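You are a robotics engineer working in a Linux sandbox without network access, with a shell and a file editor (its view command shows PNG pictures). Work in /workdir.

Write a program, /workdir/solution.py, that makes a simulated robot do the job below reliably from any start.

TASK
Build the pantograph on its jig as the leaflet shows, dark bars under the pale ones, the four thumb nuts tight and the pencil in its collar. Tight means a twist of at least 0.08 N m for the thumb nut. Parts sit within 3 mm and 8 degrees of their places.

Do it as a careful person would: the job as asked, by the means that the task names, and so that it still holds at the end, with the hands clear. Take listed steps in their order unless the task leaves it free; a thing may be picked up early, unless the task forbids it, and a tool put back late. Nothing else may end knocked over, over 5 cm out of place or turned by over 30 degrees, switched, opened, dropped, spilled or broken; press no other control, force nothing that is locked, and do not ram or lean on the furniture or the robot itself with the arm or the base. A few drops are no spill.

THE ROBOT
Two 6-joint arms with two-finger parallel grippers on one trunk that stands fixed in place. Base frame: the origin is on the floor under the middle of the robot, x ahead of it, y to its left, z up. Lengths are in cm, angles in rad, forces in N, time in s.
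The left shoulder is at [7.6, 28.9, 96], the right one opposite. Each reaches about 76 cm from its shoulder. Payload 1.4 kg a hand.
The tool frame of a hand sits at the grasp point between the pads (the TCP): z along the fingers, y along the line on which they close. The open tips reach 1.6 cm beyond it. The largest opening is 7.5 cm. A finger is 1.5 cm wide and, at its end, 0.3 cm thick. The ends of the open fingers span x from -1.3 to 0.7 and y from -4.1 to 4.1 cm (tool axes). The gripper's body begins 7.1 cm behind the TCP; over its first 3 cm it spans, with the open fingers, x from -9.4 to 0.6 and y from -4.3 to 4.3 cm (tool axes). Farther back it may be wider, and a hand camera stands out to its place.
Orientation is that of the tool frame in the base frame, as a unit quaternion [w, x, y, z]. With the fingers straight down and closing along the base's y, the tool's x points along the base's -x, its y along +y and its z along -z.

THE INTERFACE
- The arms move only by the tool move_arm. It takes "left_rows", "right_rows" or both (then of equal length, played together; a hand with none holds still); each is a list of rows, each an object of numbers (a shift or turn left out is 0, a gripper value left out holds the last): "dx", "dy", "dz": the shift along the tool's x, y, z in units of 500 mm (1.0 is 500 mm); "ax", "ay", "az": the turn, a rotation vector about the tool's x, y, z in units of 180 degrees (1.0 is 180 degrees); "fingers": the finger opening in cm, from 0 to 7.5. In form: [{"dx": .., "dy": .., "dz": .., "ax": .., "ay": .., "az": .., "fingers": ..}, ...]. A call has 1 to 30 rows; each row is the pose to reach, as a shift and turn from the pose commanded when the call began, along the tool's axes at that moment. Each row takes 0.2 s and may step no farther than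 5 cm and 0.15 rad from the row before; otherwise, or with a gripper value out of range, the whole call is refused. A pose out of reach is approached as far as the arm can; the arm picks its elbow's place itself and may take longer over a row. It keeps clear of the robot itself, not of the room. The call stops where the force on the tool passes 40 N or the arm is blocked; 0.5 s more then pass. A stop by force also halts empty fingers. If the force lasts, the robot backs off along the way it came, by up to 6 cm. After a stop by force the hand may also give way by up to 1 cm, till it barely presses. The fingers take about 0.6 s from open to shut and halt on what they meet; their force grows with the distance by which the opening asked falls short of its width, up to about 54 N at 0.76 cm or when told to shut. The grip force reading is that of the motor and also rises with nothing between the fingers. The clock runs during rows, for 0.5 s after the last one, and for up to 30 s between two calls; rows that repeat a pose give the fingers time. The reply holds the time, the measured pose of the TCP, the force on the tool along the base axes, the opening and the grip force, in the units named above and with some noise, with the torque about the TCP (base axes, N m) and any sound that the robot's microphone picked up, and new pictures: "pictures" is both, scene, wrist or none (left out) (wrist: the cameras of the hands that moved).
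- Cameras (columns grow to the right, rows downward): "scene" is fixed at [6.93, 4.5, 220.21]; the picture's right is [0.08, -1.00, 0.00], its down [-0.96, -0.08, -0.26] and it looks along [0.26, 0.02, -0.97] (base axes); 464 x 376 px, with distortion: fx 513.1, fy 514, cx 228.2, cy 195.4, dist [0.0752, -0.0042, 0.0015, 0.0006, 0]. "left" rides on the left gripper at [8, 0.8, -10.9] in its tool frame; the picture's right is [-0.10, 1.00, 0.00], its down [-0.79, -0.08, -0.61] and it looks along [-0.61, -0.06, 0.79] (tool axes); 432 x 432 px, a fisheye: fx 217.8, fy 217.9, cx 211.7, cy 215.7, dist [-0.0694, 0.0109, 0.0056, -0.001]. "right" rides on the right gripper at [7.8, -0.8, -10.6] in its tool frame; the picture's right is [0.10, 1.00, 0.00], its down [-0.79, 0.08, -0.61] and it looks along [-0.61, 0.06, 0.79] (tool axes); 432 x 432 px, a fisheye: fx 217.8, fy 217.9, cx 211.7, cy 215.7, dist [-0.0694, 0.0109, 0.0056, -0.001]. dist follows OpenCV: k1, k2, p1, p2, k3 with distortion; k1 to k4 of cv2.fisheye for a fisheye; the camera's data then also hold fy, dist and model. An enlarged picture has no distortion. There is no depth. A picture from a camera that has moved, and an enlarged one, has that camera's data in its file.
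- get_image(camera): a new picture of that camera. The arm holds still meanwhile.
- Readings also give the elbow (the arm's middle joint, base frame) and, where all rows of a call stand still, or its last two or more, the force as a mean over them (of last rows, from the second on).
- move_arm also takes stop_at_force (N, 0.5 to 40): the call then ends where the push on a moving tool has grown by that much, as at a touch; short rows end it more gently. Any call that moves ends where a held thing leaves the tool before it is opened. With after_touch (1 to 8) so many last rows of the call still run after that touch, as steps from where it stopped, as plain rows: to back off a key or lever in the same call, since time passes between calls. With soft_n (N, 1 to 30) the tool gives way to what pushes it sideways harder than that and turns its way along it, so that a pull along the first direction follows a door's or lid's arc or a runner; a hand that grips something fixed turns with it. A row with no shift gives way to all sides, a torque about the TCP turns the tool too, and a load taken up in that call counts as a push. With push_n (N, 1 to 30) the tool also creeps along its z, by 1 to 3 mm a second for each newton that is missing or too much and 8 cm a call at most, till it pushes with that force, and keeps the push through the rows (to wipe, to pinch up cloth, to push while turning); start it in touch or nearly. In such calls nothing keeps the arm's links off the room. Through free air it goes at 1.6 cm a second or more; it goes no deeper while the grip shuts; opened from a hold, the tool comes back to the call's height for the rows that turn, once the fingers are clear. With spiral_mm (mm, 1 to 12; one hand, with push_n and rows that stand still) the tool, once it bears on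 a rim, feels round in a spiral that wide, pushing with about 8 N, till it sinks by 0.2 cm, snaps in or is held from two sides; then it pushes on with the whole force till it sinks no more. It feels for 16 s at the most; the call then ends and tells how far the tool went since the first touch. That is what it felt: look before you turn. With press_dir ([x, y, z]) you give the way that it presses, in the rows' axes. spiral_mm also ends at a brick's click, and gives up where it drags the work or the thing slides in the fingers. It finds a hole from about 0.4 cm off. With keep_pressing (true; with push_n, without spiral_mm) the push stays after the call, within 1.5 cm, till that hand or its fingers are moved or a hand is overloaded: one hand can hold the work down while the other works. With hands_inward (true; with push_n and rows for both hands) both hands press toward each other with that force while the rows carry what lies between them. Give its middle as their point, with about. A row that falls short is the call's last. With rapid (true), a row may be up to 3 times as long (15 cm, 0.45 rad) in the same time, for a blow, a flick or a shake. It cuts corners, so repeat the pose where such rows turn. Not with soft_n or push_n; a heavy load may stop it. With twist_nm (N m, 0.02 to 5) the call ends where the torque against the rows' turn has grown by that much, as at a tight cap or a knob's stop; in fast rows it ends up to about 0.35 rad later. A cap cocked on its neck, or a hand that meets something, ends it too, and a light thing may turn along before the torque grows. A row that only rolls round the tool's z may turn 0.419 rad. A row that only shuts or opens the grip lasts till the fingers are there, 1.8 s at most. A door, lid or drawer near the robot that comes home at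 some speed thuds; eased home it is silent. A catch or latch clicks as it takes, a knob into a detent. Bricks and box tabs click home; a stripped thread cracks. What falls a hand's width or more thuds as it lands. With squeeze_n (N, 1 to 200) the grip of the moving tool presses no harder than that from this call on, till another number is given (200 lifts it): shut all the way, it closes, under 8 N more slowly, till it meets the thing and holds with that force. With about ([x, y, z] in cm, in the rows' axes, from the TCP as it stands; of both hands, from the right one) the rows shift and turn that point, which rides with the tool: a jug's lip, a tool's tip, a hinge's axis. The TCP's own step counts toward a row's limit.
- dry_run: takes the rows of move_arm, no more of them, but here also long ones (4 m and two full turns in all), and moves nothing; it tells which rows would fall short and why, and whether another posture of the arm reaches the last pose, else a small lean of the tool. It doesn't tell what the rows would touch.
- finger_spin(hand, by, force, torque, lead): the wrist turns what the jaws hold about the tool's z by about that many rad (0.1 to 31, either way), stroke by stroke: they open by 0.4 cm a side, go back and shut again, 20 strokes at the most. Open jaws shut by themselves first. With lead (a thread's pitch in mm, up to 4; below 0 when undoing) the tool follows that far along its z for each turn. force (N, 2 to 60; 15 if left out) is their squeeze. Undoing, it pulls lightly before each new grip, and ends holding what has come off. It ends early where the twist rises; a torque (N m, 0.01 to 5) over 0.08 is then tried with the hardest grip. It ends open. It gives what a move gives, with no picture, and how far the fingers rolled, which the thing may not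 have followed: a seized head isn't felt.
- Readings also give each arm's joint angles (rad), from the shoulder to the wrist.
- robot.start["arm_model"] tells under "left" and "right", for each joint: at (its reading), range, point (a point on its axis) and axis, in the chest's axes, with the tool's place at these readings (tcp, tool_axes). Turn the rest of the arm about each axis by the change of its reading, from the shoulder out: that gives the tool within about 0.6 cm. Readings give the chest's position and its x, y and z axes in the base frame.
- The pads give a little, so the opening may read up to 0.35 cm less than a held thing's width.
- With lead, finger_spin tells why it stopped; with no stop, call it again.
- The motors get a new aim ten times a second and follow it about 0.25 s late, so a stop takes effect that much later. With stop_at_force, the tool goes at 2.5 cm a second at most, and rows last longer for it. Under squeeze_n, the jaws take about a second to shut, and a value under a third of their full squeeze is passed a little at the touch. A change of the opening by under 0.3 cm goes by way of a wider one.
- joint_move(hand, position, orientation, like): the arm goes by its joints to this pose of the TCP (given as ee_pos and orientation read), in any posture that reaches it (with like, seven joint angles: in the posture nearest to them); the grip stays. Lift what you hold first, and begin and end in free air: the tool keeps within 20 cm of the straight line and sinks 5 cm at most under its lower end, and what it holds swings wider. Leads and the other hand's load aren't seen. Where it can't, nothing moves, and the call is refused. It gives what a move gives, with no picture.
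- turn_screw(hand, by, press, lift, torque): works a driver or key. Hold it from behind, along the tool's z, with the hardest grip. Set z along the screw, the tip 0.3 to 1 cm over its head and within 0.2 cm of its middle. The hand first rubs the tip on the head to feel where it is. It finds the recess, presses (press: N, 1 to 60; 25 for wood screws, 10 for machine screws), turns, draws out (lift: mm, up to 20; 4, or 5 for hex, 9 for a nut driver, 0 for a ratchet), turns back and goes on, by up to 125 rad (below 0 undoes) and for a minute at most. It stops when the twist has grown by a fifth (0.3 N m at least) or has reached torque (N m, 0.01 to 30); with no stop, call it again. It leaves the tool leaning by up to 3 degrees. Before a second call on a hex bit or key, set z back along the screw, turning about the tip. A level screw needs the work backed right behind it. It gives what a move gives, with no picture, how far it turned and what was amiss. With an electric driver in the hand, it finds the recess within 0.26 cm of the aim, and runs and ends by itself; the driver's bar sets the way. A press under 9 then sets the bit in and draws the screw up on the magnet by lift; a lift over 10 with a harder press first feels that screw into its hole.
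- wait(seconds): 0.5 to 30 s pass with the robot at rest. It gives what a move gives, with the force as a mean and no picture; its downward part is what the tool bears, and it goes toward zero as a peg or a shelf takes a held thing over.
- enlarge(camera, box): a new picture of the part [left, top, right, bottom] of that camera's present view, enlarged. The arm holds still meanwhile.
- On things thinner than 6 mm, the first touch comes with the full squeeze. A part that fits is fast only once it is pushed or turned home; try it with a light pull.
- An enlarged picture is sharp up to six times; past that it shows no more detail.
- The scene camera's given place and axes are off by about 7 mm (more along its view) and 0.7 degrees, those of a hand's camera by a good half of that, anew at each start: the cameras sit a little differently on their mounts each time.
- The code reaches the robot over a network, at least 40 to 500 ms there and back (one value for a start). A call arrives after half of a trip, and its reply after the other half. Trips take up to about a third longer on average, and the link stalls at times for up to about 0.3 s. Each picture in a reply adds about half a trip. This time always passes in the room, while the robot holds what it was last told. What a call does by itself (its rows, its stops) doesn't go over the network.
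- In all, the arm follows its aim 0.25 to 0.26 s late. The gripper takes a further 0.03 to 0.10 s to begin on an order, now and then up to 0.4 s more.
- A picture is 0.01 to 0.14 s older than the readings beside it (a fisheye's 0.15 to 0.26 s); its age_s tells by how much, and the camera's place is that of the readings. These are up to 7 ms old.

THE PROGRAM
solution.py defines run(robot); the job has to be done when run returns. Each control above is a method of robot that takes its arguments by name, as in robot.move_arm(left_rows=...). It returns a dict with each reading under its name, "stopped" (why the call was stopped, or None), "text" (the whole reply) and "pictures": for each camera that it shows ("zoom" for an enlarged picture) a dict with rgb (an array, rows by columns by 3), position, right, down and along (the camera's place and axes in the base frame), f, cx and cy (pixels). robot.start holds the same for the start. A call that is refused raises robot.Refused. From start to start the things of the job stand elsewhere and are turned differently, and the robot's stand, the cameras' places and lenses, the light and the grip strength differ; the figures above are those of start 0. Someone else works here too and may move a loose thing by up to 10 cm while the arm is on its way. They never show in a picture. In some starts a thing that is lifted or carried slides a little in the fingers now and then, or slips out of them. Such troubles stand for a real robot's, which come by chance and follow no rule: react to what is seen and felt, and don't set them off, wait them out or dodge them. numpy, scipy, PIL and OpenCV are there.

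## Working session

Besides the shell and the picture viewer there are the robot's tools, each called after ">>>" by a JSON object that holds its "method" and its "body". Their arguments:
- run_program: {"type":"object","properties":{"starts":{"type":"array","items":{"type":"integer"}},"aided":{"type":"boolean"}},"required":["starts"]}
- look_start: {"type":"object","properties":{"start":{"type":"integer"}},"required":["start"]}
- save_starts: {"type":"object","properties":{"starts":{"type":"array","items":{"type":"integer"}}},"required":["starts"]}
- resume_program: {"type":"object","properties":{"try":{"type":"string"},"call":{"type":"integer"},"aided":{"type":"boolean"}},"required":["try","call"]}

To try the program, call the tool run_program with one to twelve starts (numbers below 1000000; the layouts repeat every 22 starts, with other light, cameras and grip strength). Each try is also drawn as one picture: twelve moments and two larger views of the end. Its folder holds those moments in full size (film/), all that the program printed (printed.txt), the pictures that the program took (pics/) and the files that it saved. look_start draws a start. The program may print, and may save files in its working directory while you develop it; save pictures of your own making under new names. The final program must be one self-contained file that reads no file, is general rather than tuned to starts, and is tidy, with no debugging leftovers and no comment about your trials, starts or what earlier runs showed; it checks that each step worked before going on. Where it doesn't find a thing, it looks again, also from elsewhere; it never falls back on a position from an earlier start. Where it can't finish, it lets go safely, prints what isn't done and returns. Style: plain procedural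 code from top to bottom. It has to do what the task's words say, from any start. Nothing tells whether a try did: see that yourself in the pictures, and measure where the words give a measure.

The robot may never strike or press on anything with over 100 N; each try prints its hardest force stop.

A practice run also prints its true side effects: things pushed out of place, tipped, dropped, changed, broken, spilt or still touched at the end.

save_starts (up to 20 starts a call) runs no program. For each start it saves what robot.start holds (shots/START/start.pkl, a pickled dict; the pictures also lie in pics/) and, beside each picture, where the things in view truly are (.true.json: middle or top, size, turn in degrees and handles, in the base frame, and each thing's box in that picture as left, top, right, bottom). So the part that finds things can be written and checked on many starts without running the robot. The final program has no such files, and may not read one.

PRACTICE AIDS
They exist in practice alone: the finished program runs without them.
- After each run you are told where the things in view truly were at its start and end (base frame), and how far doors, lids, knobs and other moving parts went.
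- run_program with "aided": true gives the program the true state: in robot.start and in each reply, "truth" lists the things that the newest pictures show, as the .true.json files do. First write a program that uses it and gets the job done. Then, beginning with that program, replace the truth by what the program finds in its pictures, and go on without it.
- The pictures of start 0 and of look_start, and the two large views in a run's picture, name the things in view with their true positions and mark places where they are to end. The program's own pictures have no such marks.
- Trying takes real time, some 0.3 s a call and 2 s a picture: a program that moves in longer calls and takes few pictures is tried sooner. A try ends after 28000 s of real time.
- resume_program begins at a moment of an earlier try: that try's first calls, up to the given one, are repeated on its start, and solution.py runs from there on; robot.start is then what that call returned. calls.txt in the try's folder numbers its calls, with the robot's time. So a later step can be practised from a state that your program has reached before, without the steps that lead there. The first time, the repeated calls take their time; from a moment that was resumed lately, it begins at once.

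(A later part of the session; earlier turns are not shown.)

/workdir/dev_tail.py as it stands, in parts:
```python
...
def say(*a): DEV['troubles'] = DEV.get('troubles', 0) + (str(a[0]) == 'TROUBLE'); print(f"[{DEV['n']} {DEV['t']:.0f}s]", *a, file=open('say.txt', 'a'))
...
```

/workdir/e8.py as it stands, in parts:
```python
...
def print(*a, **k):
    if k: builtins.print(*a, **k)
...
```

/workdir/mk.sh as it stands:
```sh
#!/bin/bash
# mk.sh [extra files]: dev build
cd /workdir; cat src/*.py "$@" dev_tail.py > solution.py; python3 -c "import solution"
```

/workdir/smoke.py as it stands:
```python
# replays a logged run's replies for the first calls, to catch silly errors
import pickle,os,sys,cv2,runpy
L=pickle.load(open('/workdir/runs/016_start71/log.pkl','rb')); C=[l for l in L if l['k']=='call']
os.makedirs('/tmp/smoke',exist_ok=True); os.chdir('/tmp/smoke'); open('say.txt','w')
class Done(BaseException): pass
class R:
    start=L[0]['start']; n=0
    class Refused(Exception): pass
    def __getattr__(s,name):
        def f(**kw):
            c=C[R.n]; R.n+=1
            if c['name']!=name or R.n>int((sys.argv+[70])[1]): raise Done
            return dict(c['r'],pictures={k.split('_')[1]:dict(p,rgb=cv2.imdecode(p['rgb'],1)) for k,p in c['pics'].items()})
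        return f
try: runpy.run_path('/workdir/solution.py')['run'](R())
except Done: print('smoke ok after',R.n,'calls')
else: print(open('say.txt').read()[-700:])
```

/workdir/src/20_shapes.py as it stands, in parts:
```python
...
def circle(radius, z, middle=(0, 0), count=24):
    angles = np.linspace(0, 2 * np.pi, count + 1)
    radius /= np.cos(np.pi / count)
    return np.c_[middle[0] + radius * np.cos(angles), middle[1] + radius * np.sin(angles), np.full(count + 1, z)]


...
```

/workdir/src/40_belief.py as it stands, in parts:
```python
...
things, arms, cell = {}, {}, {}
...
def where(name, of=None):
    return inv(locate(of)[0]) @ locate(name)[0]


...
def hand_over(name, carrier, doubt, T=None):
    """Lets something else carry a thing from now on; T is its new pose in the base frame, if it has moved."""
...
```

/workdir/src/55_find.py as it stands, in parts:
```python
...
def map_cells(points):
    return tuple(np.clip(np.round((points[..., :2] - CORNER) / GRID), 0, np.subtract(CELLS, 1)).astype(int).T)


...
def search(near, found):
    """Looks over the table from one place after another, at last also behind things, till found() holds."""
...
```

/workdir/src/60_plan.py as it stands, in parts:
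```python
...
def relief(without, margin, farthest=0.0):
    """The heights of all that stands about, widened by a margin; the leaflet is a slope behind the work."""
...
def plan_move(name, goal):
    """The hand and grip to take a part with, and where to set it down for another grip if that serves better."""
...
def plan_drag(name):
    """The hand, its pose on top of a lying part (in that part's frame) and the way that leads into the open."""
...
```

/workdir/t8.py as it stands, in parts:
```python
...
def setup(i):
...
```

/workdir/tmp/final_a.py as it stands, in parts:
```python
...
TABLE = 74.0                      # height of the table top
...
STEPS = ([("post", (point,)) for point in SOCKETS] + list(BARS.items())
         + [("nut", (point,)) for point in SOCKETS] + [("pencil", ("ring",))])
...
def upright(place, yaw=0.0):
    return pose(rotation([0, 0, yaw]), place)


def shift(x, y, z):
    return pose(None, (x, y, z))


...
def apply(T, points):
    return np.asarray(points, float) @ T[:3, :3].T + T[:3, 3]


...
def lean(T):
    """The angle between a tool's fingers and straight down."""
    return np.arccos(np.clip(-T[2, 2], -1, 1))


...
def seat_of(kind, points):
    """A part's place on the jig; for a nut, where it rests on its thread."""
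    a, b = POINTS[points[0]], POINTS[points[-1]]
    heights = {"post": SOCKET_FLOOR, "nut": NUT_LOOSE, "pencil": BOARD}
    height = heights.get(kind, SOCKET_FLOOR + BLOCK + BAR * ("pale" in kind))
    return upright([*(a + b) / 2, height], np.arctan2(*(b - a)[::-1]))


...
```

```bash
cd /workdir; cat lib.py | head -30; ls shots | tr '\n' ' '; nproc; cat > t60.py <<'EOF'
from t8 import *
import lib
S=sys.modules[plan_move.__module__] if plan_move.__module__ in sys.modules else None
setup(15)
for n in things: print(n, where(n)[:3,3].round(1))
for step in STEPS[:11]:
    kind,points=step
    loose=[n for n,t in things.items() if t['kind']==kind and t['carrier'] is None]
    name=min(loose,key=lambda n:where(n)[0,3])
    hand_over(name,'jig',0,where('jig')@seat_of(*step)); cell['mounted'][step]=name
name=[n for n,t in things.items() if t['kind']=='nut' and t['carrier'] is None][0]
hand_over(name,None,0,upright((66.8,-16.8,74),0))
goal=where('jig')@seat_of(*STEPS[11])
p=plan_move(name,goal); print(p['cost'],p['to_grip'])
try: h,t,w=plan_drag(name); print('drag',h,w,np.degrees(lean(where(name)@t)))
except Mishap as e: print(e)
B,P=where('block'),where('pencil')
for a in range(0,360,30):
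    w=shift(3.8*np.cos(np.radians(a)),3.8*np.sin(np.radians(a)),0)
    things['block']['pose']=w@B; things['pencil']['pose']=w@P
    free=relief(['block','pencil'],.25,67)[map_cells(apply(w@B,circle(2.2,0)))].max()<TABLE+.1
    p=plan_move(name,goal)
    try: h,t,ww=plan_drag(name); d=ww.round(1)
    except Mishap as e: d=None
    print(a,free,round(p['to_grip'],1),d)
EOF
./mk.sh; python3 t60.py
```

```text
import glob,os,pickle,json,time
os.environ['OPENBLAS_NUM_THREADS']='1'
from geo import load,save,tile,plot,read,rz
for f in sorted(glob.glob('/workdir/src/*.py')): exec(compile(open(f).read(),f,'exec'))
def overlay(pic,frame,group,others,sc=1.5,im=None,col=(0,255,255)):
    if im is None: im=cv2.resize(pic['rgb'],None,fx=sc,fy=sc,interpolation=cv2.INTER_CUBIC)
    E=visible_edges([pic],frame,group,others)
    for p in project(pic,apply(frame,E[:,:3])): cv2.circle(im,tuple((((p+.5)*sc-.5)*16).astype(int).tolist()),8,col,-1,cv2.LINE_AA,4)
    return im
def label(im,t): cv2.putText(im,str(t),(2,12),0,.45,(0,0,0),3); cv2.putText(im,str(t),(2,12),0,.45,(0,255,0)); return im
def true_pose(t): return upright([*t['centre'][:2],t['foot_top_z'][0]],np.radians(t['yaw']))
0 1 10 11 12 13 14 15 16 17 18 19 2 20 21 236 238 3 4 5 6 7 8 9 2
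left base [ 6. 30. 96.]
left [ 29.8  15.2 100.9]
left camera [ 21.9  16.1 111.8]
right base [  6. -30.  96.]
right [ 26.5 -45.6  95.7]
right camera [ 18.7 -46.3 106.7]
jig [55.7  7.  74. ]
post 0 [40.2 10.8 74. ]
post 1 [ 47.6 -23.9  74. ]
post 2 [ 50.9 -20.1  74. ]
post 3 [ 42.  -18.2  74. ]
long dark bar [53.6 39.2 75.4]
short dark bar [51.7 49.  75.4]
short pale bar [54.5 34.3 75.4]
long pale bar [52.7 44.1 75.4]
pencil [ 61.2 -15.8  74.5]
block [ 61.2 -15.8  74. ]
nut 0 [ 70.5 -23.5  74. ]
nut 1 [ 72.7 -18.4  74. ]
nut 2 [ 55.7 -18.4  74. ]
nut 3 [40.6  0.7 74. ]
8.354864565614346 4.724658226961861
drag right [-1.175 -4.384  0.   ] 48.00000000000002
0 False inf None
30 False inf [-1.2 -4.4  0. ]
60 False 2.4 [-2.3 -3.9  0. ]
90 False 0.8 [-3.2 -3.2  0. ]
120 False 0.8 [-3.9 -2.3  0. ]
150 False 0.8 [-3.9 -2.3  0. ]
180 True 0.8 [-3.2 -3.2  0. ]
210 True 0.8 [-2.3 -3.9  0. ]
240 True 57.7 [-0.  -4.5  0. ]
270 True 4.8 [ 1.2 -4.4  0. ]
300 True inf None
330 False inf None
```

```bash
cd /workdir; cat > t61.py <<'EOF'
import re,glob,numpy as np
for f in sorted(glob.glob('runs/*/say.txt')):
    last={}; pend=None
    for l in open(f):
        m=re.search(r'obs . (.+?) +(UNSEEN|STRAY\d)? +met .* at \[(.*?)\]',l)
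        if m: last[m[1].strip()]=np.array(m[3].split(),float)
        m=re.search(r"TROUBLE (.*) isn't where it was",l)
        if m and m[1] in last: pend=(m[1],last[m[1]])
        m=re.search(r'ident . (.+?) \| .* True .*\(\[(.*?)\]',l)
        if m and pend and m[1]==pend[0]:
            p=np.array(m[2].split(','),float); d=p-pend[1][:2]
            r=lambda p:min(np.hypot(p[0]-6,p[1]-s*30) for s in(-1,1))
            if np.hypot(*d)>2: print(f.split('/')[1],pend[0],pend[1][:2],d.round(1),round(np.hypot(*d),1),'reach',round(r(pend[1])),round(r(p)))
            pend=None
EOF
python3 t61.py
```

```text
016_start68 nut 2 [ 44.27 -53.25] [-5.8 -2. ] 6.1 reach 45 41
018_start104 nut 3 [39.89 -8.8 ] [ 0.7 -5.2] 5.2 reach 40 38
018_start93 nut 3 [46.3  18.27] [ 3.1 -1.3] 3.4 reach 42 45
018_start97 long dark bar [42.99 27.74] [ 1.4 -2.6] 3.0 reach 37 39
019_start125 nut 2 [ 71.2  -23.52] [ 7.9 -1.7] 8.1 reach 66 73
022_start141 long dark bar [43.59 27.38] [ 0.8 -2.3] 2.4 reach 38 39
022_start142 nut 0 [ 38.1  -36.76] [6.6 2. ] 6.9 reach 33 39
022_start153 post 2 [ 38.46 -31.07] [ 2.4 -0.3] 2.5 reach 32 35
022_start172 long pale bar [31.95 16.03] [ 0.3 11.1] 11.1 reach 29 26
022_start172 nut 3 [ 76.02 -33.95] [ 3.5 -0.3] 3.5 reach 70 74
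023_start157 nut 2 [22.49  3.02] [ 1.7 -8.7] 8.9 reach 32 30
023_start164 nut 2 [ 55.74 -39.41] [6.4 5.6] 8.5 reach 51 56
027_start37 nut 2 [ 73.27 -17.79] [-6.5  1. ] 6.5 reach 68 62
```

```bash
cd /workdir; python3 fin.py; python3 smoke.py; cp solution.py tmp/final_b.py; rm -rf tmp/src_028; cp -r src tmp/src_028; wc solution.py; grep -n -E 'say\(|truth|DEV|pickle|open\(' solution.py
```

```text
1964 lines, longest 120 0 over 120
smoke ok after 52 calls
 1964 12535 94067 solution.py
```

>>> {"method": "run_program", "body": {"starts": [242,243,245,249,251,252,254,255,256,263,258,260]}}

```text
start 242: the program ran to its end; ended at 1826 s after 1006 calls; force stops 0; side effects: none; picture: runs/028_start242/film.png
truly, at the start (base frame, cm): pantograph jig middle [45.7, -3.0, 76.5], turned -90.0 degrees; pivot post middle [61.1, -36.0, 76.3], turned 0.0 degrees; pivot post middle [27.4, -21.7, 76.3], turned -33.0 degrees; pivot post middle [61.8, -16.8, 76.3], turned 169.0 degrees; pivot post middle [42.0, -26.7, 76.3], turned -129.0 degrees; long dark bar middle [39.1, 29.3, 75.7], turned 9.0 degrees; short dark bar middle [37.5, 39.2, 75.7], turned 9.0 degrees; short pale bar middle [40.0, 24.4, 75.7], turned 9.0 degrees; long pale bar middle [38.3, 34.2, 76.4], turned 9.0 degrees; red pencil stub middle [59.7, -26.3, 78.7], turned 117.0 degrees; thumb nut middle [30.1, -8.2, 74.7], turned 99.0 degrees; thumb nut middle [33.5, -25.5, 74.7], turned -172.0 degrees; thumb nut middle [48.8, -29.0, 74.7], turned -79.0 degrees; thumb nut middle [30.0, -2.9, 74.7], turned -134.0 degrees; bar rest middle [38.7, 31.8, 74.7], turned -81.0 degrees; pencil block middle [59.7, -26.4, 76.0], turned 117.0 degrees
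truly, at the end (base frame, cm): pantograph jig middle [45.7, -3.0, 76.5], turned -90.0 degrees; pivot post middle [54.2, -3.0, 77.5], turned 0.0 degrees; pivot post middle [38.2, -3.0, 77.5], turned 179.0 degrees; pivot post middle [46.2, -10.7, 77.5], turned -91.0 degrees; long dark bar middle [46.2, 4.7, 77.9], turned -44.0 degrees; short dark bar middle [42.2, -6.9, 77.9], turned -44.0 degrees; short pale bar middle [42.2, 0.9, 78.5], turned 44.0 degrees; long pale bar middle [46.2, -10.7, 79.2], turned -136.0 degrees; red pencil stub middle [38.2, -18.4, 80.2], turned 126.0 degrees; thumb nut middle [46.2, 4.8, 79.5], turned 126.0 degrees; thumb nut middle [38.2, -3.0, 79.5], turned -136.0 degrees; thumb nut middle [46.2, -10.7, 79.5], turned -57.0 degrees; thumb nut middle [54.2, -3.0, 79.5], turned -151.0 degrees; bar rest middle [38.7, 31.8, 74.7], turned -81.0 degrees; address label middle [49.2, 54.5, 81.5], turned -90.0 degrees; label feeder middle [51.8, 54.5, 77.7], turned -90.0 degrees

start 243: the program ran to its end; ended at 1570 s after 903 calls; force stops 0; side effects: none; picture: runs/028_start243/film.png
truly, at the start (base frame, cm): pantograph jig middle [40.7, -3.0, 76.5], turned -90.0 degrees; pivot post middle [25.5, -27.3, 76.3], turned -58.0 degrees; pivot post middle [47.8, -25.1, 76.3], turned 74.0 degrees; pivot post middle [29.2, -36.6, 76.3], turned 64.0 degrees; pivot post middle [48.8, -35.1, 76.3], turned -142.0 degrees; long dark bar middle [41.1, 26.1, 75.7], turned -12.0 degrees; short dark bar middle [43.2, 35.9, 75.7], turned -12.0 degrees; short pale bar middle [40.1, 21.3, 75.7], turned -12.0 degrees; long pale bar middle [42.2, 31.0, 76.4], turned -12.0 degrees; red pencil stub middle [60.5, -27.8, 78.7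], turned 69.0 degrees; thumb nut middle [34.0, -30.3, 74.7], turned -115.0 degrees; thumb nut middle [23.5, -1.2, 74.7], turned 13.0 degrees; thumb nut middle [30.0, -25.5, 74.7], turned 39.0 degrees; thumb nut middle [42.3, -32.7, 74.7], turned -157.0 degrees; bar rest middle [41.7, 28.6, 74.7], turned -102.0 degrees; pencil block middle [60.5, -27.9, 76.0], turned 69.0 degrees
truly, at the end (base frame, cm): pantograph jig middle [40.7, -3.0, 76.5], turned -90.0 degrees; pivot post middle [41.2, -10.7, 77.5], turned -90.0 degrees; pivot post middle [41.2, 4.7, 77.5], turned 88.0 degrees; pivot post middle [49.2, -3.0, 77.5], turned 90.0 degrees; pivot post middle [33.2, -3.0, 77.5], turned -90.0 degrees; long dark bar middle [41.2, 4.7, 77.9], turned -44.0 degrees; short dark bar middle [37.2, -6.8, 77.9], turned -44.0 degrees; short pale bar middle [37.2, 0.9, 78.5], turned 44.0 degrees; long pale bar middle [41.2, -10.7, 79.2], turned -136.0 degrees; red pencil stub middle [33.2, -18.5, 80.2], turned 86.0 degrees; thumb nut middle [49.2, -3.0, 79.5], turned -87.0 degrees; thumb nut middle [41.2, 4.7, 79.5], turned 30.0 degrees; thumb nut middle [41.2, -10.7, 79.5], turned 54.0 degrees; thumb nut middle [33.2, -3.0, 79.5], turned -103.0 degrees; address label middle [44.2, 54.5, 81.5], turned -90.0 degrees; bar rest middle [41.7, 28.6, 74.7], turned -102.0 degrees

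start 245: the program ran to its end; ended at 1740 s after 953 calls; force stops 0; side effects: none; picture: runs/028_start245/film.png
truly, at the start (base frame, cm): pantograph jig middle [40.7, -3.0, 76.5], turned -90.0 degrees; pivot post middle [23.9, -30.3, 76.3], turned -138.0 degrees; pivot post middle [39.2, -26.2, 76.3], turned -73.0 degrees; pivot post middle [32.1, -35.4, 76.3], turned 115.0 degrees; pivot post middle [22.5, -24.1, 76.3], turned -28.0 degrees; long dark bar middle [34.9, 26.8, 75.7], turned -3.0 degrees; short dark bar middle [35.5, 36.8, 75.7], turned -3.0 degrees; short pale bar middle [34.6, 21.8, 75.7], turned -3.0 degrees; long pale bar middle [35.2, 31.8, 76.4], turned -3.0 degrees; red pencil stub middle [50.0, -27.6, 78.7], turned 84.0 degrees; thumb nut middle [25.7, -13.1, 74.7], turned 37.0 degrees; thumb nut middle [23.1, 3.1, 74.7], turned -71.0 degrees; thumb nut middle [58.7, -21.5, 74.7], turned 144.0 degrees; thumb nut middle [43.2, -28.6, 74.7], turned -26.0 degrees; bar rest middle [35.0, 29.3, 74.7], turned -93.0 degrees; pencil block middle [50.0, -27.7, 76.0], turned 84.0 degrees
truly, at the end (base frame, cm): pantograph jig middle [40.7, -3.0, 76.5], turned -90.0 degrees; pivot post middle [41.2, -10.8, 77.5], turned 180.0 degrees; pivot post middle [49.2, -3.0, 77.5], turned -90.0 degrees; pivot post middle [41.2, 4.8, 77.5], turned 178.0 degrees; pivot post middle [33.2, -3.0, 77.5], turned 88.0 degrees; long dark bar middle [41.2, 4.7, 77.9], turned -44.0 degrees; short dark bar middle [37.2, -6.9, 77.9], turned -44.0 degrees; short pale bar middle [37.2, 0.9, 78.5], turned -136.0 degrees; long pale bar middle [41.2, -10.8, 79.2], turned -136.0 degrees; red pencil stub middle [33.2, -18.6, 80.2], turned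 119.0 degrees; thumb nut middle [41.2, 4.8, 79.5], turned 76.0 degrees; thumb nut middle [33.2, -3.0, 79.5], turned -130.0 degrees; thumb nut middle [41.2, -10.8, 79.5], turned -169.0 degrees; thumb nut middle [49.2, -3.0, 79.5], turned 5.0 degrees; bar rest middle [35.0, 29.3, 74.7], turned -93.0 degrees; address label middle [44.2, 54.5, 81.5], turned -90.0 degrees

start 249: the program ran to its end; ended at 1627 s after 935 calls; force stops 0; side effects: none; picture: runs/028_start249/film.png
truly, at the start (base frame, cm): pantograph jig middle [40.5, -2.0, 76.5], turned 84.0 degrees; pivot post middle [43.7, -34.3, 76.3], turned 64.0 degrees; pivot post middle [23.2, -25.4, 76.3], turned 20.0 degrees; pivot post middle [51.9, -36.1, 76.3], turned 162.0 degrees; pivot post middle [56.9, -9.0, 76.3], turned -131.0 degrees; long dark bar middle [39.7, 26.0, 75.7], turned 0.0 degrees; short dark bar middle [39.7, 36.0, 75.7], turned 0.0 degrees; short pale bar middle [39.7, 21.0, 75.7], turned 0.0 degrees; long pale bar middle [34.7, 41.8, 75.0], turned 6.0 degrees; red pencil stub middle [64.4, -27.7, 78.7], turned 78.0 degrees; thumb nut middle [41.0, -28.0, 74.7], turned 68.0 degrees; thumb nut middle [22.6, -18.5, 74.7], turned -136.0 degrees; thumb nut middle [33.7, -35.5, 74.7], turned 70.0 degrees; thumb nut middle [28.0, -28.2, 74.7], turned 143.0 degrees; bar rest middle [39.7, 28.5, 74.7], turned -90.0 degrees; pencil block middle [64.4, -27.8, 76.0], turned 78.0 degrees
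truly, at the end (base frame, cm): pantograph jig middle [40.5, -2.0, 76.5], turned 84.0 degrees; pivot post middle [32.0, -1.1, 77.5], turned 174.0 degrees; pivot post middle [39.1, -9.7, 77.5], turned 84.0 degrees; pivot post middle [40.8, 5.7, 77.5], turned -97.0 degrees; pivot post middle [47.9, -2.9, 77.5], turned 171.0 degrees; long dark bar middle [39.1, -9.7, 77.9], turned -50.0 degrees; short dark bar middle [44.4, 1.4, 77.9], turned -51.0 degrees; short pale bar middle [43.5, -6.3, 78.5], turned -142.0 degrees; long pale bar middle [40.8, 5.7, 79.2], turned 37.0 degrees; red pencil stub middle [49.7, 12.5, 80.2], turned 113.0 degrees; thumb nut middle [39.1, -9.7, 79.5], turned 103.0 degrees; thumb nut middle [47.9, -2.9, 79.5], turned 159.0 degrees; thumb nut middle [32.0, -1.1, 79.5], turned 133.0 degrees; thumb nut middle [40.8, 5.7, 79.5], turned -77.0 degrees; address label middle [44.2, 54.5, 81.5], turned -90.0 degrees; bar rest middle [39.7, 28.5, 74.7], turned -90.0 degrees
Trouble: a pose is out of reach
Trouble: a pose is out of reach
Trouble: a pose is out of reach

start 251: the program ran to its end; ended at 2047 s after 1081 calls; force stops 0; side effects: none; picture: runs/028_start251/film.png
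truly, at the start (base frame, cm): pantograph jig middle [45.7, -3.0, 76.5], turned -90.0 degrees; pivot post middle [28.1, -28.2, 76.3], turned -139.0 degrees; pivot post middle [45.7, -32.6, 76.3], turned 20.0 degrees; pivot post middle [40.4, -29.1, 76.3], turned 139.0 degrees; pivot post middle [47.1, -28.5, 76.3], turned -90.0 degrees; long dark bar middle [44.4, 25.1, 75.7], turned -7.0 degrees; short dark bar middle [45.6, 35.1, 75.7], turned -7.0 degrees; short pale bar middle [43.8, 20.2, 75.7], turned -7.0 degrees; long pale bar middle [50.4, 42.2, 75.0], turned -168.0 degrees; red pencil stub middle [62.9, -29.0, 78.7], turned 81.0 degrees; thumb nut middle [30.5, -36.2, 74.7], turned -47.0 degrees; thumb nut middle [36.0, -32.4, 74.7], turned -171.0 degrees; thumb nut middle [50.5, -37.2, 74.7], turned -177.0 degrees; thumb nut middle [53.5, -25.0, 74.7], turned -11.0 degrees; bar rest middle [44.7, 27.6, 74.7], turned -97.0 degrees; pencil block middle [62.9, -29.1, 76.0], turned 81.0 degrees
truly, at the end (base frame, cm): pantograph jig middle [45.7, -3.0, 76.5], turned -90.0 degrees; pivot post middle [46.2, 4.8, 77.5], turned 177.0 degrees; pivot post middle [46.2, -10.8, 77.5], turned 88.0 degrees; pivot post middle [38.2, -3.0, 77.5], turned -93.0 degrees; long dark bar middle [46.2, 4.7, 77.9], turned -44.0 degrees; short dark bar middle [42.2, -6.9, 77.9], turned -44.0 degrees; short pale bar middle [42.2, 0.9, 78.5], turned 44.0 degrees; long pale bar middle [46.2, -10.8, 79.2], turned -136.0 degrees; red pencil stub middle [38.1, -18.5, 80.2], turned 86.0 degrees; thumb nut middle [46.2, 4.8, 79.5], turned 5.0 degrees; thumb nut middle [54.2, -3.0, 79.5], turned -139.0 degrees; thumb nut middle [46.2, -10.8, 79.5], turned -149.0 degrees; thumb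 nut middle [38.2, -3.0, 79.5], turned 78.0 degrees; address label middle [49.2, 54.5, 81.5], turned -90.0 degrees; bar rest middle [44.7, 27.6, 74.7], turned -97.0 degrees; label feeder middle [51.8, 54.5, 77.7], turned -90.0 degrees
Trouble: long dark bar isn't where it was

start 252: the program ran to its end; ended at 2410 s after 1107 calls; force stops 0; side effects: none; picture: runs/028_start252/film.png
truly, at the start (base frame, cm): pantograph jig middle [45.7, -3.0, 76.5], turned -90.0 degrees; pivot post middle [54.3, -36.1, 76.3], turned 42.0 degrees; pivot post middle [33.0, -31.7, 76.3], turned -53.0 degrees; pivot post middle [65.1, -34.3, 76.3], turned -60.0 degrees; pivot post middle [58.9, -34.8, 76.3], turned 132.0 degrees; long dark bar middle [50.3, 25.8, 75.7], turned 8.0 degrees; short dark bar middle [48.9, 35.7, 75.7], turned 8.0 degrees; short pale bar middle [51.0, 20.9, 75.7], turned 8.0 degrees; long pale bar middle [49.6, 30.8, 76.4], turned 8.0 degrees; red pencil stub middle [49.7, -28.3, 78.7], turned 80.0 degrees; thumb nut middle [31.6, -25.1, 74.7], turned -138.0 degrees; thumb nut middle [30.7, -5.1, 74.7], turned 93.0 degrees; thumb nut middle [55.3, -40.0, 74.7], turned -84.0 degrees; thumb nut middle [37.9, -36.5, 74.7], turned -148.0 degrees; address label middle [49.2, 54.5, 81.5], turned -90.0 degrees; bar rest middle [50.0, 28.3, 74.7], turned -82.0 degrees
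truly, at the end (base frame, cm): pantograph jig middle [45.7, -3.0, 76.5], turned -90.0 degrees; pivot post middle [46.2, 4.7, 77.5], turned 90.0 degrees; pivot post middle [54.2, -3.0, 77.5], turned -90.0 degrees; pivot post middle [38.2, -3.0, 77.5], turned -92.0 degrees; pivot post middle [46.2, -10.8, 77.5], turned 90.0 degrees; long dark bar middle [46.2, 4.7, 77.9], turned -44.0 degrees; short dark bar middle [42.2, -6.9, 77.9], turned -45.0 degrees; short pale bar middle [42.2, 0.9, 78.5], turned 44.0 degrees; long pale bar middle [46.1, -10.8, 79.2], turned -136.0 degrees; red pencil stub middle [38.2, -18.5, 80.2], turned 93.0 degrees; thumb nut middle [46.2, -10.8, 79.5], turned -130.0 degrees; thumb nut middle [54.2, -3.0, 79.5], turned 77.0 degrees; thumb nut middle [38.2, -3.0, 79.5], turned -39.0 degrees; thumb nut middle [46.2, 4.7, 79.5], turned -90.0 degrees; address label middle [49.2, 54.5, 81.5], turned -90.0 degrees; pencil block middle [49.7, -28.4, 76.0], turned 80.0 degrees

start 254: the program ran to its end; ended at 2446 s after 1113 calls; force stops 0; side effects: none; picture: runs/028_start254/film.png
truly, at the start (base frame, cm): pantograph jig middle [49.9, -19.2, 76.5], turned 87.0 degrees; pivot post middle [35.2, -45.2, 76.3], turned -138.0 degrees; pivot post middle [33.2, -19.7, 76.3], turned -57.0 degrees; pivot post middle [43.3, -41.6, 76.3], turned -120.0 degrees; pivot post middle [42.9, -47.6, 76.3], turned 155.0 degrees; long dark bar middle [51.4, 13.3, 75.7], turned 28.0 degrees; short dark bar middle [46.7, 22.1, 75.7], turned 28.0 degrees; short pale bar middle [53.8, 8.9, 75.7], turned 28.0 degrees; long pale bar middle [49.1, 17.7, 76.4], turned 28.0 degrees; red pencil stub middle [69.1, -47.2, 78.7],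 turned 115.0 degrees; thumb nut middle [66.1, -17.6, 74.7], turned 97.0 degrees; thumb nut middle [35.9, -53.9, 74.7], turned 3.0 degrees; thumb nut middle [30.8, -33.0, 74.7], turned 138.0 degrees; thumb nut middle [60.3, -47.0, 74.7], turned 75.0 degrees; address label middle [54.2, 39.5, 81.5], turned -90.0 degrees; label feeder middle [56.8, 39.5, 77.7], turned -90.0 degrees
truly, at the end (base frame, cm): pantograph jig middle [49.9, -19.2, 76.5], turned 87.0 degrees; pivot post middle [57.4, -19.5, 77.5], turned -95.0 degrees; pivot post middle [49.0, -26.9, 77.5], turned -93.0 degrees; pivot post middle [49.8, -11.4, 77.5], turned -94.0 degrees; pivot post middle [41.5, -18.8, 77.5], turned 177.0 degrees; long dark bar middle [49.0, -26.9, 77.9], turned -47.0 degrees; short dark bar middle [53.6, -15.5, 77.9], turned 133.0 degrees; short pale bar middle [52.7, -22.8, 78.5], turned 48.0 degrees; long pale bar middle [49.8, -11.4, 79.2], turned 41.0 degrees; red pencil stub middle [58.1, -4.1, 80.2], turned 151.0 degrees; thumb nut middle [57.4, -19.5, 79.5], turned 97.0 degrees; thumb nut middle [49.0, -26.9, 79.5], turned 54.0 degrees; thumb nut middle [41.4, -18.8, 79.5], turned 167.0 degrees; thumb nut middle [49.8, -11.4, 79.5], turned 113.0 degrees; address label middle [54.2, 39.5, 81.5], turned -90.0 degrees; red tape gun middle [51.0, 53.2, 76.9], turned 5.0 degrees

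start 255: the program ran to its end; ended at 1586 s after 929 calls; force stops 0; side effects: none; picture: runs/028_start255/film.png
truly, at the start (base frame, cm): pantograph jig middle [45.0, -14.3, 76.5], turned 79.0 degrees; pivot post middle [27.2, -18.7, 76.3], turned 6.0 degrees; pivot post middle [38.8, -46.4, 76.3], turned -49.0 degrees; pivot post middle [67.2, -43.7, 76.3], turned -178.0 degrees; pivot post middle [28.0, -38.4, 76.3], turned 20.0 degrees; long dark bar middle [40.1, 17.0, 75.7], turned 16.0 degrees; short dark bar middle [37.3, 26.6, 75.7], turned 16.0 degrees; short pale bar middle [41.5, 12.2, 75.7], turned 16.0 degrees; long pale bar middle [38.7, 21.8, 76.4], turned 16.0 degrees; red pencil stub middle [55.7, -39.2, 78.7], turned 76.0 degrees; thumb nut middle [52.1, -48.5, 74.7], turned -93.0 degrees; thumb nut middle [26.2, -31.7, 74.7], turned 28.0 degrees; thumb nut middle [62.5, -39.7, 74.7], turned 150.0 degrees; thumb nut middle [61.5, -46.5, 74.7], turned 42.0 degrees; bar rest middle [39.4, 19.4, 74.7], turned -74.0 degrees; pencil block middle [55.7, -39.2, 76.0], turned 76.0 degrees
truly, at the end (base frame, cm): pantograph jig middle [45.0, -14.3, 76.5], turned 79.0 degrees; pivot post middle [43.1, -21.8, 77.5], turned -12.0 degrees; pivot post middle [36.6, -12.8, 77.5], turned -11.0 degrees; pivot post middle [52.4, -15.7, 77.5], turned 167.0 degrees; pivot post middle [45.9, -6.6, 77.5], turned -11.0 degrees; long dark bar middle [43.1, -21.8, 77.9], turned -55.0 degrees; short dark bar middle [49.1, -11.1, 77.9], turned -54.0 degrees; short pale bar middle [47.7, -18.7, 78.5], turned 33.0 degrees; long pale bar middle [45.9, -6.7, 79.2], turned 33.0 degrees; red pencil stub middle [55.2, -0.5, 80.2], turned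 125.0 degrees; thumb nut middle [43.1, -21.8, 79.5], turned -63.0 degrees; thumb nut middle [36.6, -12.8, 79.5], turned 72.0 degrees; thumb nut middle [52.4, -15.7, 79.5], turned 148.0 degrees; thumb nut middle [45.9, -6.6, 79.5], turned 90.0 degrees; address label middle [49.2, 44.5, 81.5], turned -90.0 degrees; bar rest middle [39.4, 19.4, 74.7], turned -74.0 degrees
Trouble: a pose is out of reach

start 256: the program ran to its end; ended at 2252 s after 1066 calls; force stops 0; side effects: none; picture: runs/028_start256/film.png
truly, at the start (base frame, cm): pantograph jig middle [45.7, -3.0, 76.5], turned -90.0 degrees; pivot post middle [41.9, -31.1, 76.3], turned -125.0 degrees; pivot post middle [53.3, -33.1, 76.3], turned 8.0 degrees; pivot post middle [68.6, -31.6, 76.3], turned -58.0 degrees; pivot post middle [61.3, -14.3, 76.3], turned -174.0 degrees; long dark bar middle [46.2, 27.7, 75.7], turned 14.0 degrees; short dark bar middle [43.7, 37.4, 75.7], turned 14.0 degrees; short pale bar middle [47.4, 22.9, 75.7], turned 14.0 degrees; long pale bar middle [44.8, 34.1, 76.4], turned -165.0 degrees; red pencil stub middle [59.1, -34.8, 78.7], turned 71.0 degrees; thumb nut middle [40.8, -37.8, 74.7], turned -17.0 degrees; thumb nut middle [66.8, -22.5, 74.7], turned -60.0 degrees; thumb nut middle [30.2, -3.8, 74.7], turned -128.0 degrees; thumb nut middle [41.9, -26.5, 74.7], turned -77.0 degrees; bar rest middle [45.6, 30.2, 74.7], turned -76.0 degrees
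truly, at the end (base frame, cm): pantograph jig middle [45.7, -3.0, 76.5], turned -90.0 degrees; pivot post middle [54.2, -3.0, 77.5], turned 0.0 degrees; pivot post middle [38.2, -3.0, 77.5], turned 0.0 degrees; pivot post middle [46.2, -10.8, 77.5], turned 180.0 degrees; long dark bar middle [46.2, 4.8, 77.9], turned -44.0 degrees; short dark bar middle [42.3, -6.9, 77.9], turned -44.0 degrees; short pale bar middle [42.2, 0.9, 78.5], turned 44.0 degrees; long pale bar middle [46.2, -10.7, 79.2], turned -136.0 degrees; red pencil stub middle [38.2, -18.5, 80.2], turned 94.0 degrees; thumb nut middle [46.2, -10.8, 79.5], turned 22.0 degrees; thumb nut middle [38.2, -3.0, 79.5], turned -24.0 degrees; thumb nut middle [54.2, -3.0, 79.5], turned -142.0 degrees; thumb nut middle [46.2, 4.8, 79.5], turned -44.0 degrees; bar rest middle [45.6, 30.2, 74.7], turned -76.0 degrees; address label middle [49.2, 54.5, 81.5], turned -90.0 degrees; label feeder middle [51.8, 54.5, 77.7], turned -90.0 degrees

start 263: the program ran to its end; ended at 2093 s after 1008 calls; force stops 0; side effects: none; picture: runs/028_start263/film.png
truly, at the start (base frame, cm): pantograph jig middle [45.7, -3.0, 76.5], turned -90.0 degrees; pivot post middle [34.4, -29.8, 76.3], turned -124.0 degrees; pivot post middle [50.8, -25.1, 76.3], turned -97.0 degrees; pivot post middle [61.4, 0.7, 76.3], turned -160.0 degrees; pivot post middle [39.2, -29.9, 76.3], turned 163.0 degrees; long dark bar middle [46.5, 31.0, 75.7], turned 15.0 degrees; short dark bar middle [43.9, 40.7, 75.7], turned 15.0 degrees; short pale bar middle [47.8, 26.2, 75.7], turned 15.0 degrees; long pale bar middle [45.2, 35.9, 76.4], turned 15.0 degrees; red pencil stub middle [45.3, -29.2, 78.7], turned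 95.0 degrees; thumb nut middle [39.7, -37.2, 74.7], turned 129.0 degrees; thumb nut middle [59.7, -29.6, 74.7], turned 84.0 degrees; thumb nut middle [61.0, -10.7, 74.7], turned -110.0 degrees; thumb nut middle [28.7, -27.0, 74.7], turned -48.0 degrees; pencil block middle [45.3, -29.3, 76.0], turned 95.0 degrees; bar rest middle [45.9, 33.5, 74.7], turned -75.0 degrees
truly, at the end (base frame, cm): pantograph jig middle [45.7, -3.0, 76.5], turned -90.0 degrees; pivot post middle [46.2, -10.7, 77.5], turned -180.0 degrees; pivot post middle [46.2, 4.8, 77.5], turned -91.0 degrees; pivot post middle [38.2, -3.0, 77.5], turned -90.0 degrees; long dark bar middle [46.2, 4.8, 77.9], turned -44.0 degrees; short dark bar middle [42.2, -6.9, 77.9], turned -43.0 degrees; short pale bar middle [42.1, 0.9, 78.5], turned 44.0 degrees; long pale bar middle [46.2, -10.7, 79.2], turned -136.0 degrees; red pencil stub middle [38.2, -18.5, 80.2], turned 123.0 degrees; thumb nut middle [54.2, -3.0, 79.5], turned -175.0 degrees; thumb nut middle [46.2, -10.7, 79.5], turned 54.0 degrees; thumb nut middle [38.2, -3.0, 79.5], turned -66.0 degrees; thumb nut middle [46.2, 4.8, 79.5], turned -66.0 degrees; pencil block middle [45.5, -29.2, 76.0], turned 95.0 degrees; bar rest middle [45.9, 33.5, 74.7], turned -75.0 degrees; address label middle [49.2, 54.5, 81.5], turned -90.0 degrees
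Trouble: a pose is out of reach
Trouble: nut 0 isn't where it was

start 258: the program ran to its end; ended at 2691 s after 1171 calls; force stops 0; side effects: none; picture: runs/028_start258/film.png
truly, at the start (base frame, cm): pantograph jig middle [55.7, -8.0, 76.5], turned -90.0 degrees; pivot post middle [50.3, -39.6, 76.3], turned 108.0 degrees; pivot post middle [37.9, -28.6, 76.3], turned 111.0 degrees; pivot post middle [45.2, -37.9, 76.3], turned -43.0 degrees; pivot post middle [38.2, -33.0, 76.3], turned 44.0 degrees; long dark bar middle [60.6, 24.1, 75.7], turned 32.0 degrees; short dark bar middle [55.3, 32.7, 75.7], turned 32.0 degrees; short pale bar middle [63.2, 19.9, 75.7], turned 32.0 degrees; long pale bar middle [58.0, 28.4, 76.4], turned 32.0 degrees; red pencil stub middle [70.9, -38.1, 78.7], turned 61.0 degrees; thumb nut middle [39.8, -8.6, 74.7], turned -95.0 degrees; thumb nut middle [51.6, -31.7, 74.7], turned 140.0 degrees; thumb nut middle [57.0, -37.5, 74.7], turned -15.0 degrees; thumb nut middle [44.4, -32.1, 74.7], turned -57.0 degrees; address label middle [59.2, 49.5, 81.5], turned -90.0 degrees; label feeder middle [61.8, 49.5, 77.7], turned -90.0 degrees
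truly, at the end (base frame, cm): pantograph jig middle [55.7, -8.0, 76.5], turned -90.0 degrees; pivot post middle [56.2, -15.8, 77.5], turned 90.0 degrees; pivot post middle [56.2, -0.3, 77.5], turned 90.0 degrees; pivot post middle [64.2, -8.0, 77.5], turned 0.0 degrees; pivot post middle [48.2, -8.0, 77.5], turned 87.0 degrees; long dark bar middle [56.2, -0.3, 77.9], turned -44.0 degrees; short dark bar middle [52.2, -11.9, 77.9], turned -44.0 degrees; short pale bar middle [52.2, -4.1, 78.5], turned -136.0 degrees; long pale bar middle [56.1, -15.8, 79.2], turned -136.0 degrees; red pencil stub middle [48.1, -23.5, 80.2], turned 66.0 degrees; thumb nut middle [56.2, -0.3, 79.5], turned -61.0 degrees; thumb nut middle [64.2, -8.0, 79.5], turned 157.0 degrees; thumb nut middle [56.2, -15.8, 79.5], turned 11.0 degrees; thumb nut middle [48.2, -8.0, 79.5], turned -18.0 degrees; address label middle [59.2, 49.5, 81.5], turned -90.0 degrees; label feeder middle [61.8, 49.5, 77.7], turned -90.0 degrees

start 260: the program ran to its end; ended at 2229 s after 1050 calls; force stops 0; side effects: none; picture: runs/028_start260/film.png
truly, at the start (base frame, cm): pantograph jig middle [50.7, -3.0, 76.5], turned -90.0 degrees; pivot post middle [63.2, -30.6, 76.3], turned 132.0 degrees; pivot post middle [41.7, -27.2, 76.3], turned 141.0 degrees; pivot post middle [32.0, -36.8, 76.3], turned -144.0 degrees; pivot post middle [39.9, -37.6, 76.3], turned 40.0 degrees; long dark bar middle [51.3, 27.0, 75.7], turned -32.0 degrees; short dark bar middle [56.7, 35.4, 75.7], turned -32.0 degrees; short pale bar middle [48.6, 22.8, 75.7], turned -32.0 degrees; long pale bar middle [54.0, 31.2, 76.4], turned -32.0 degrees; red pencil stub middle [55.7, -31.1,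 78.7], turned 115.0 degrees; thumb nut middle [35.2, 1.0, 74.7], turned -58.0 degrees; thumb nut middle [37.6, -25.8, 74.7], turned 88.0 degrees; thumb nut middle [75.5, -34.5, 74.7], turned -123.0 degrees; thumb nut middle [35.8, -7.5, 74.7], turned -161.0 degrees; address label middle [54.2, 54.5, 81.5], turned -90.0 degrees; bar rest middle [52.7, 29.1, 74.7], turned -122.0 degrees
truly, at the end (base frame, cm): pantograph jig middle [50.7, -3.0, 76.5], turned -90.0 degrees; pivot post middle [43.2, -3.0, 77.5], turned 87.0 degrees; pivot post middle [51.2, -10.7, 77.5], turned 178.0 degrees; pivot post middle [51.2, 4.8, 77.5], turned -90.0 degrees; pivot post middle [59.2, -3.0, 77.5], turned 90.0 degrees; long dark bar middle [51.2, 4.8, 77.9], turned -44.0 degrees; short dark bar middle [47.2, -6.8, 77.9], turned -44.0 degrees; short pale bar middle [47.2, 0.9, 78.5], turned -136.0 degrees; long pale bar middle [51.1, -10.8, 79.2], turned -136.0 degrees; red pencil stub middle [43.2, -18.5, 80.2], turned 137.0 degrees; thumb nut middle [59.2, -3.0, 79.5], turned -72.0 degrees; thumb nut middle [51.2, -10.7, 79.5], turned 108.0 degrees; thumb nut middle [43.2, -3.0, 79.5], turned -100.0 degrees; thumb nut middle [51.2, 4.8, 79.5], turned -163.0 degrees; address label middle [54.2, 54.5, 81.5], turned -90.0 degrees; bar rest middle [52.8, 29.3, 74.7], turned -123.0 degrees
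```

View /workdir/runs/028_start254/film.png

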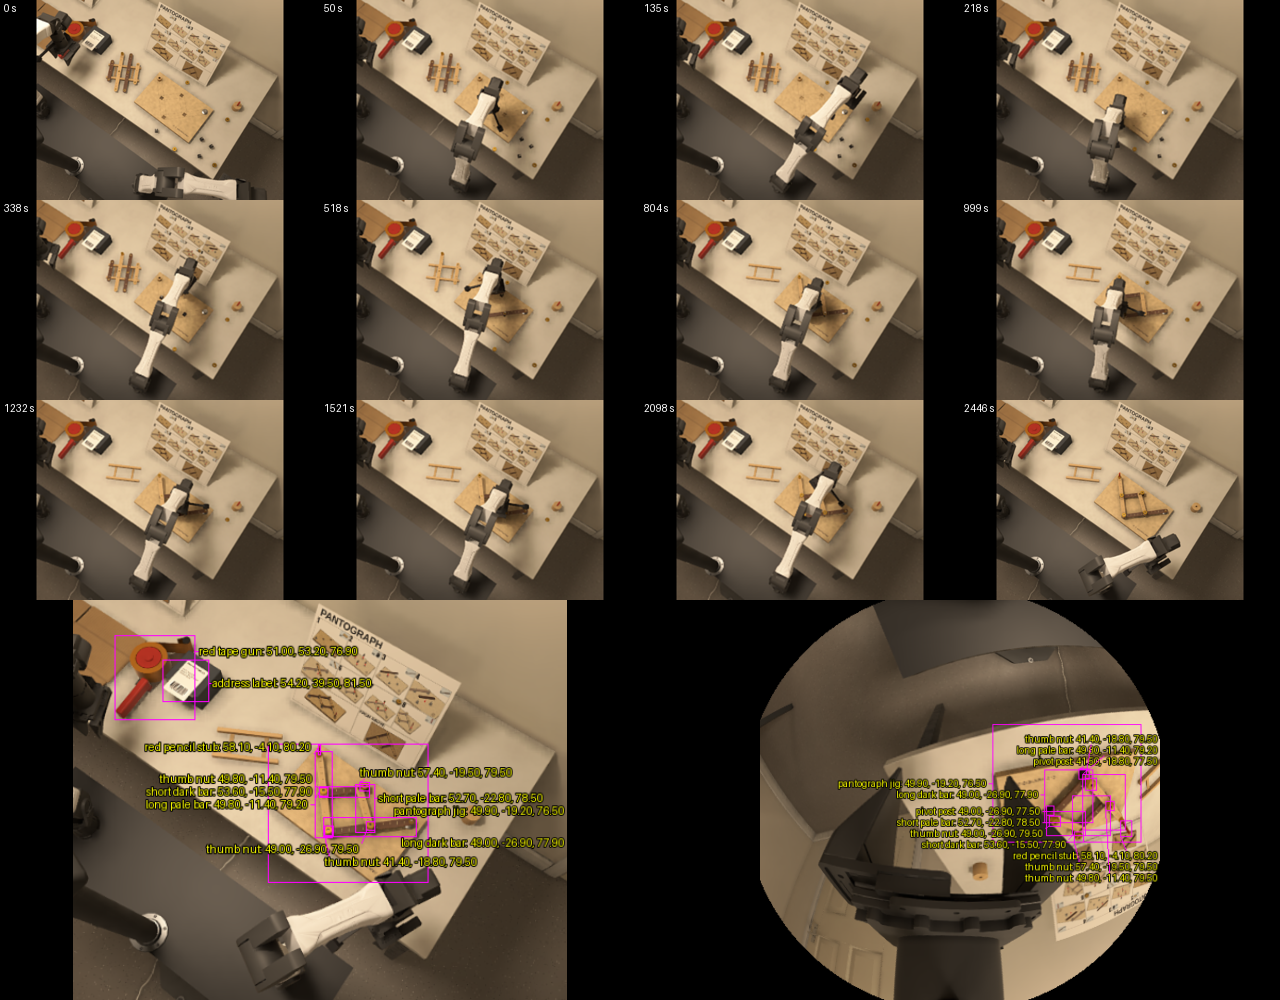

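```bash
cd /workdir; ls runs/028_start254; ls runs/028_start254/pics | wc -l; cat mo.py; grep -n -E 'squeeze_n' runs/028_start254/calls.txt | cut -c1-160 | head -30; head -5 runs/028_start254/calls.txt | cut -c1-300; cat runs/028_start254/printed.txt | cut -c1-300
```

```text
calls.txt
film
film.png
pics
printed.txt
solution.py
784
import sys,glob,os,re,cv2,numpy as np
run,a,b=sys.argv[1],int(sys.argv[2]),int(sys.argv[3]); pat=sys.argv[4] if len(sys.argv)>4 else ''; S=int(sys.argv[5]) if len(sys.argv)>5 else 160; C=int(sys.argv[6]) if len(sys.argv)>6 else 9
fs=[(int(os.path.basename(f).split('_')[0]),f) for f in glob.glob(f'runs/{run}/pics/*.png') if re.search(pat,os.path.basename(f))]
fs=sorted(x for x in fs if a<=x[0]<=b); ims=[]
for n,f in fs:
    im=cv2.resize(cv2.imread(f),(S,S),interpolation=cv2.INTER_AREA); cv2.putText(im,str(n),(2,14),0,0.5,(0,255,255),1); ims.append(im)
while len(ims)%C: ims.append(np.zeros((S,S,3),np.uint8))
cv2.imwrite('tmp/a.png',np.vstack([np.hstack(ims[i:i+C]) for i in range(0,len(ims),C)])); print(len(fs))
1 0.9 s joint_move
2 3.5 s move_arm
3 4.6 s joint_move
4 7.5 s move_arm
5 12.7 s move_arm
```

```bash
cd /workdir; ls runs/028_start254/pics | head -5; awk '$2>560 && $2<760' runs/028_start254/calls.txt | awk '{printf "%s:%s:%s ",$1,$2,substr($4,1,3)}'; awk '$4=="get_image"||$4=="enlarge"{n++; if($2>560&&!a){a=1;print "\nfirst",n}; if($2>760&&!b){b=1;print "last",n}}' runs/028_start254/calls.txt
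```

```text
000_left.json
000_left.png
000_right.json
000_right.png
000_scene.json
307:560.7:mov 308:563.4:mov 309:564.1:get 310:564.9:enl 311:570.2:mov 312:570.9:get 313:571.6:enl 314:572.3:enl 315:572.9:enl 316:575.9:mov 317:576.6:get 318:577.1:enl 319:580.1:mov 320:580.8:get 321:581.3:enl 322:583.6:mov 323:585.5:mov 324:587.0:mov 325:589.5:mov 326:590.2:get 327:590.8:enl 328:596.1:mov 329:596.8:get 330:597.7:enl 331:598.5:enl 332:599.1:enl 333:601.5:mov 334:603.6:mov 335:604.3:get 336:605.1:enl 337:607.4:mov 338:609.4:mov 339:611.4:mov 340:613.3:mov 341:614.0:get 342:616.4:mov 343:618.3:mov 344:620.2:mov 345:622.2:mov 346:622.8:get 347:625.6:mov 348:628.0:mov 349:630.5:mov 350:631.1:get 351:632.0:enl 352:634.3:mov 353:637.0:mov 354:637.7:get 355:638.6:enl 356:643.7:mov 357:644.3:get 358:645.1:enl 359:646.0:enl 360:646.6:enl 361:649.9:mov 362:650.6:get 363:651.2:enl 364:654.0:mov 365:654.7:get 366:655.4:enl 367:657.8:mov 368:659.8:mov 369:661.3:mov 370:663.8:mov 371:664.5:get 372:665.1:enl 373:671.1:mov 374:671.8:get 375:672.6:enl 376:673.5:enl 377:674.2:enl 378:676.5:mov 379:678.6:mov 380:679.3:get 381:680.1:enl 382:682.5:mov 383:684.4:mov 384:686.3:mov 385:688.3:mov 386:688.9:get 387:691.6:mov 388:694.0:mov 389:696.6:mov 390:697.2:get 391:698.0:enl 392:700.0:mov 393:702.8:mov 394:703.4:get 395:704.2:enl 396:722.0:mov 397:722.6:get 398:723.3:enl 399:724.0:enl 400:726.8:mov 401:727.4:enl 402:730.0:mov 403:730.6:enl 404:732.8:mov 405:734.7:mov 406:736.2:mov 407:738.7:mov 408:739.4:enl 409:743.9:mov 410:744.6:get 411:745.4:enl 412:746.0:enl 413:748.4:mov 414:750.5:mov 415:751.1:get 416:753.4:mov 417:755.3:mov 418:756.0:get 419:758.7:mov 
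first 164
last 220
```

```bash
cd /workdir; ls runs/028_start254/pics | grep png | sed -n '165,170p'; python3 mo.py 028_start254 175 214 '' 190 8
```

```text
232_zoom.png
233_zoom.png
235_right.png
236_zoom.png
238_right.png
239_zoom.png
18
```

View /workdir/tmp/a.png

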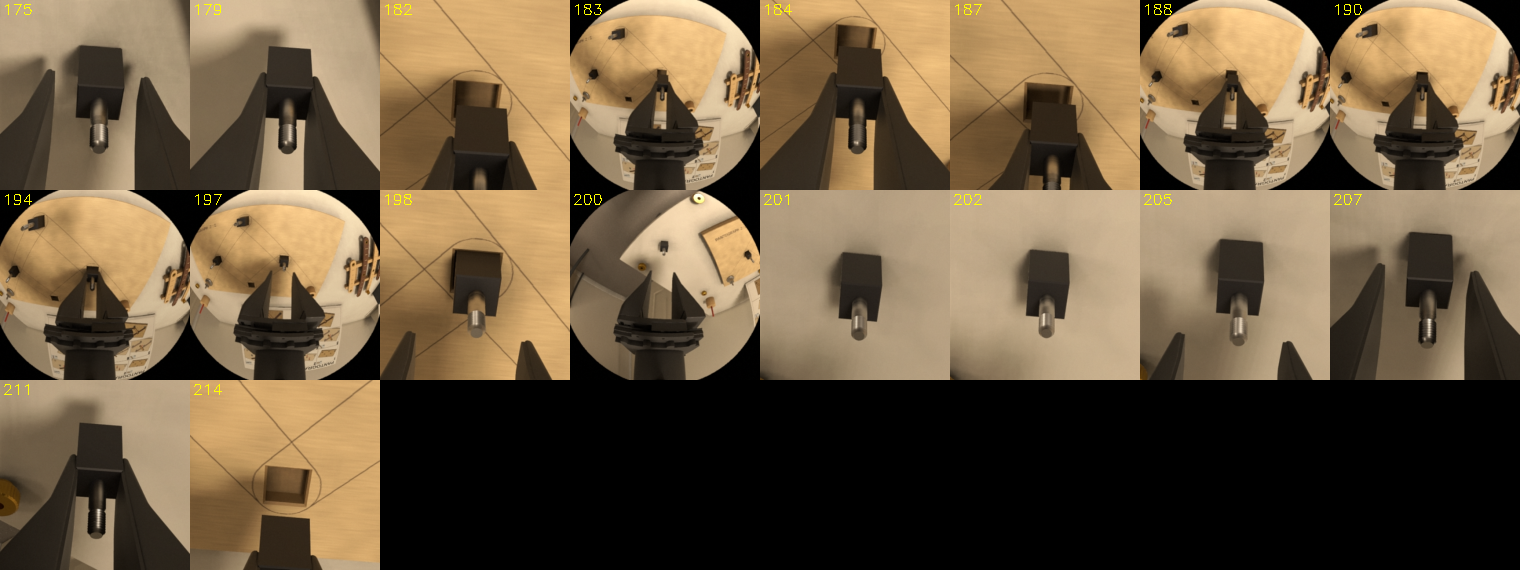

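```bash
cd /workdir; python3 mo.py 028_start254 326 396 '' 220 7
```

```text
26
```

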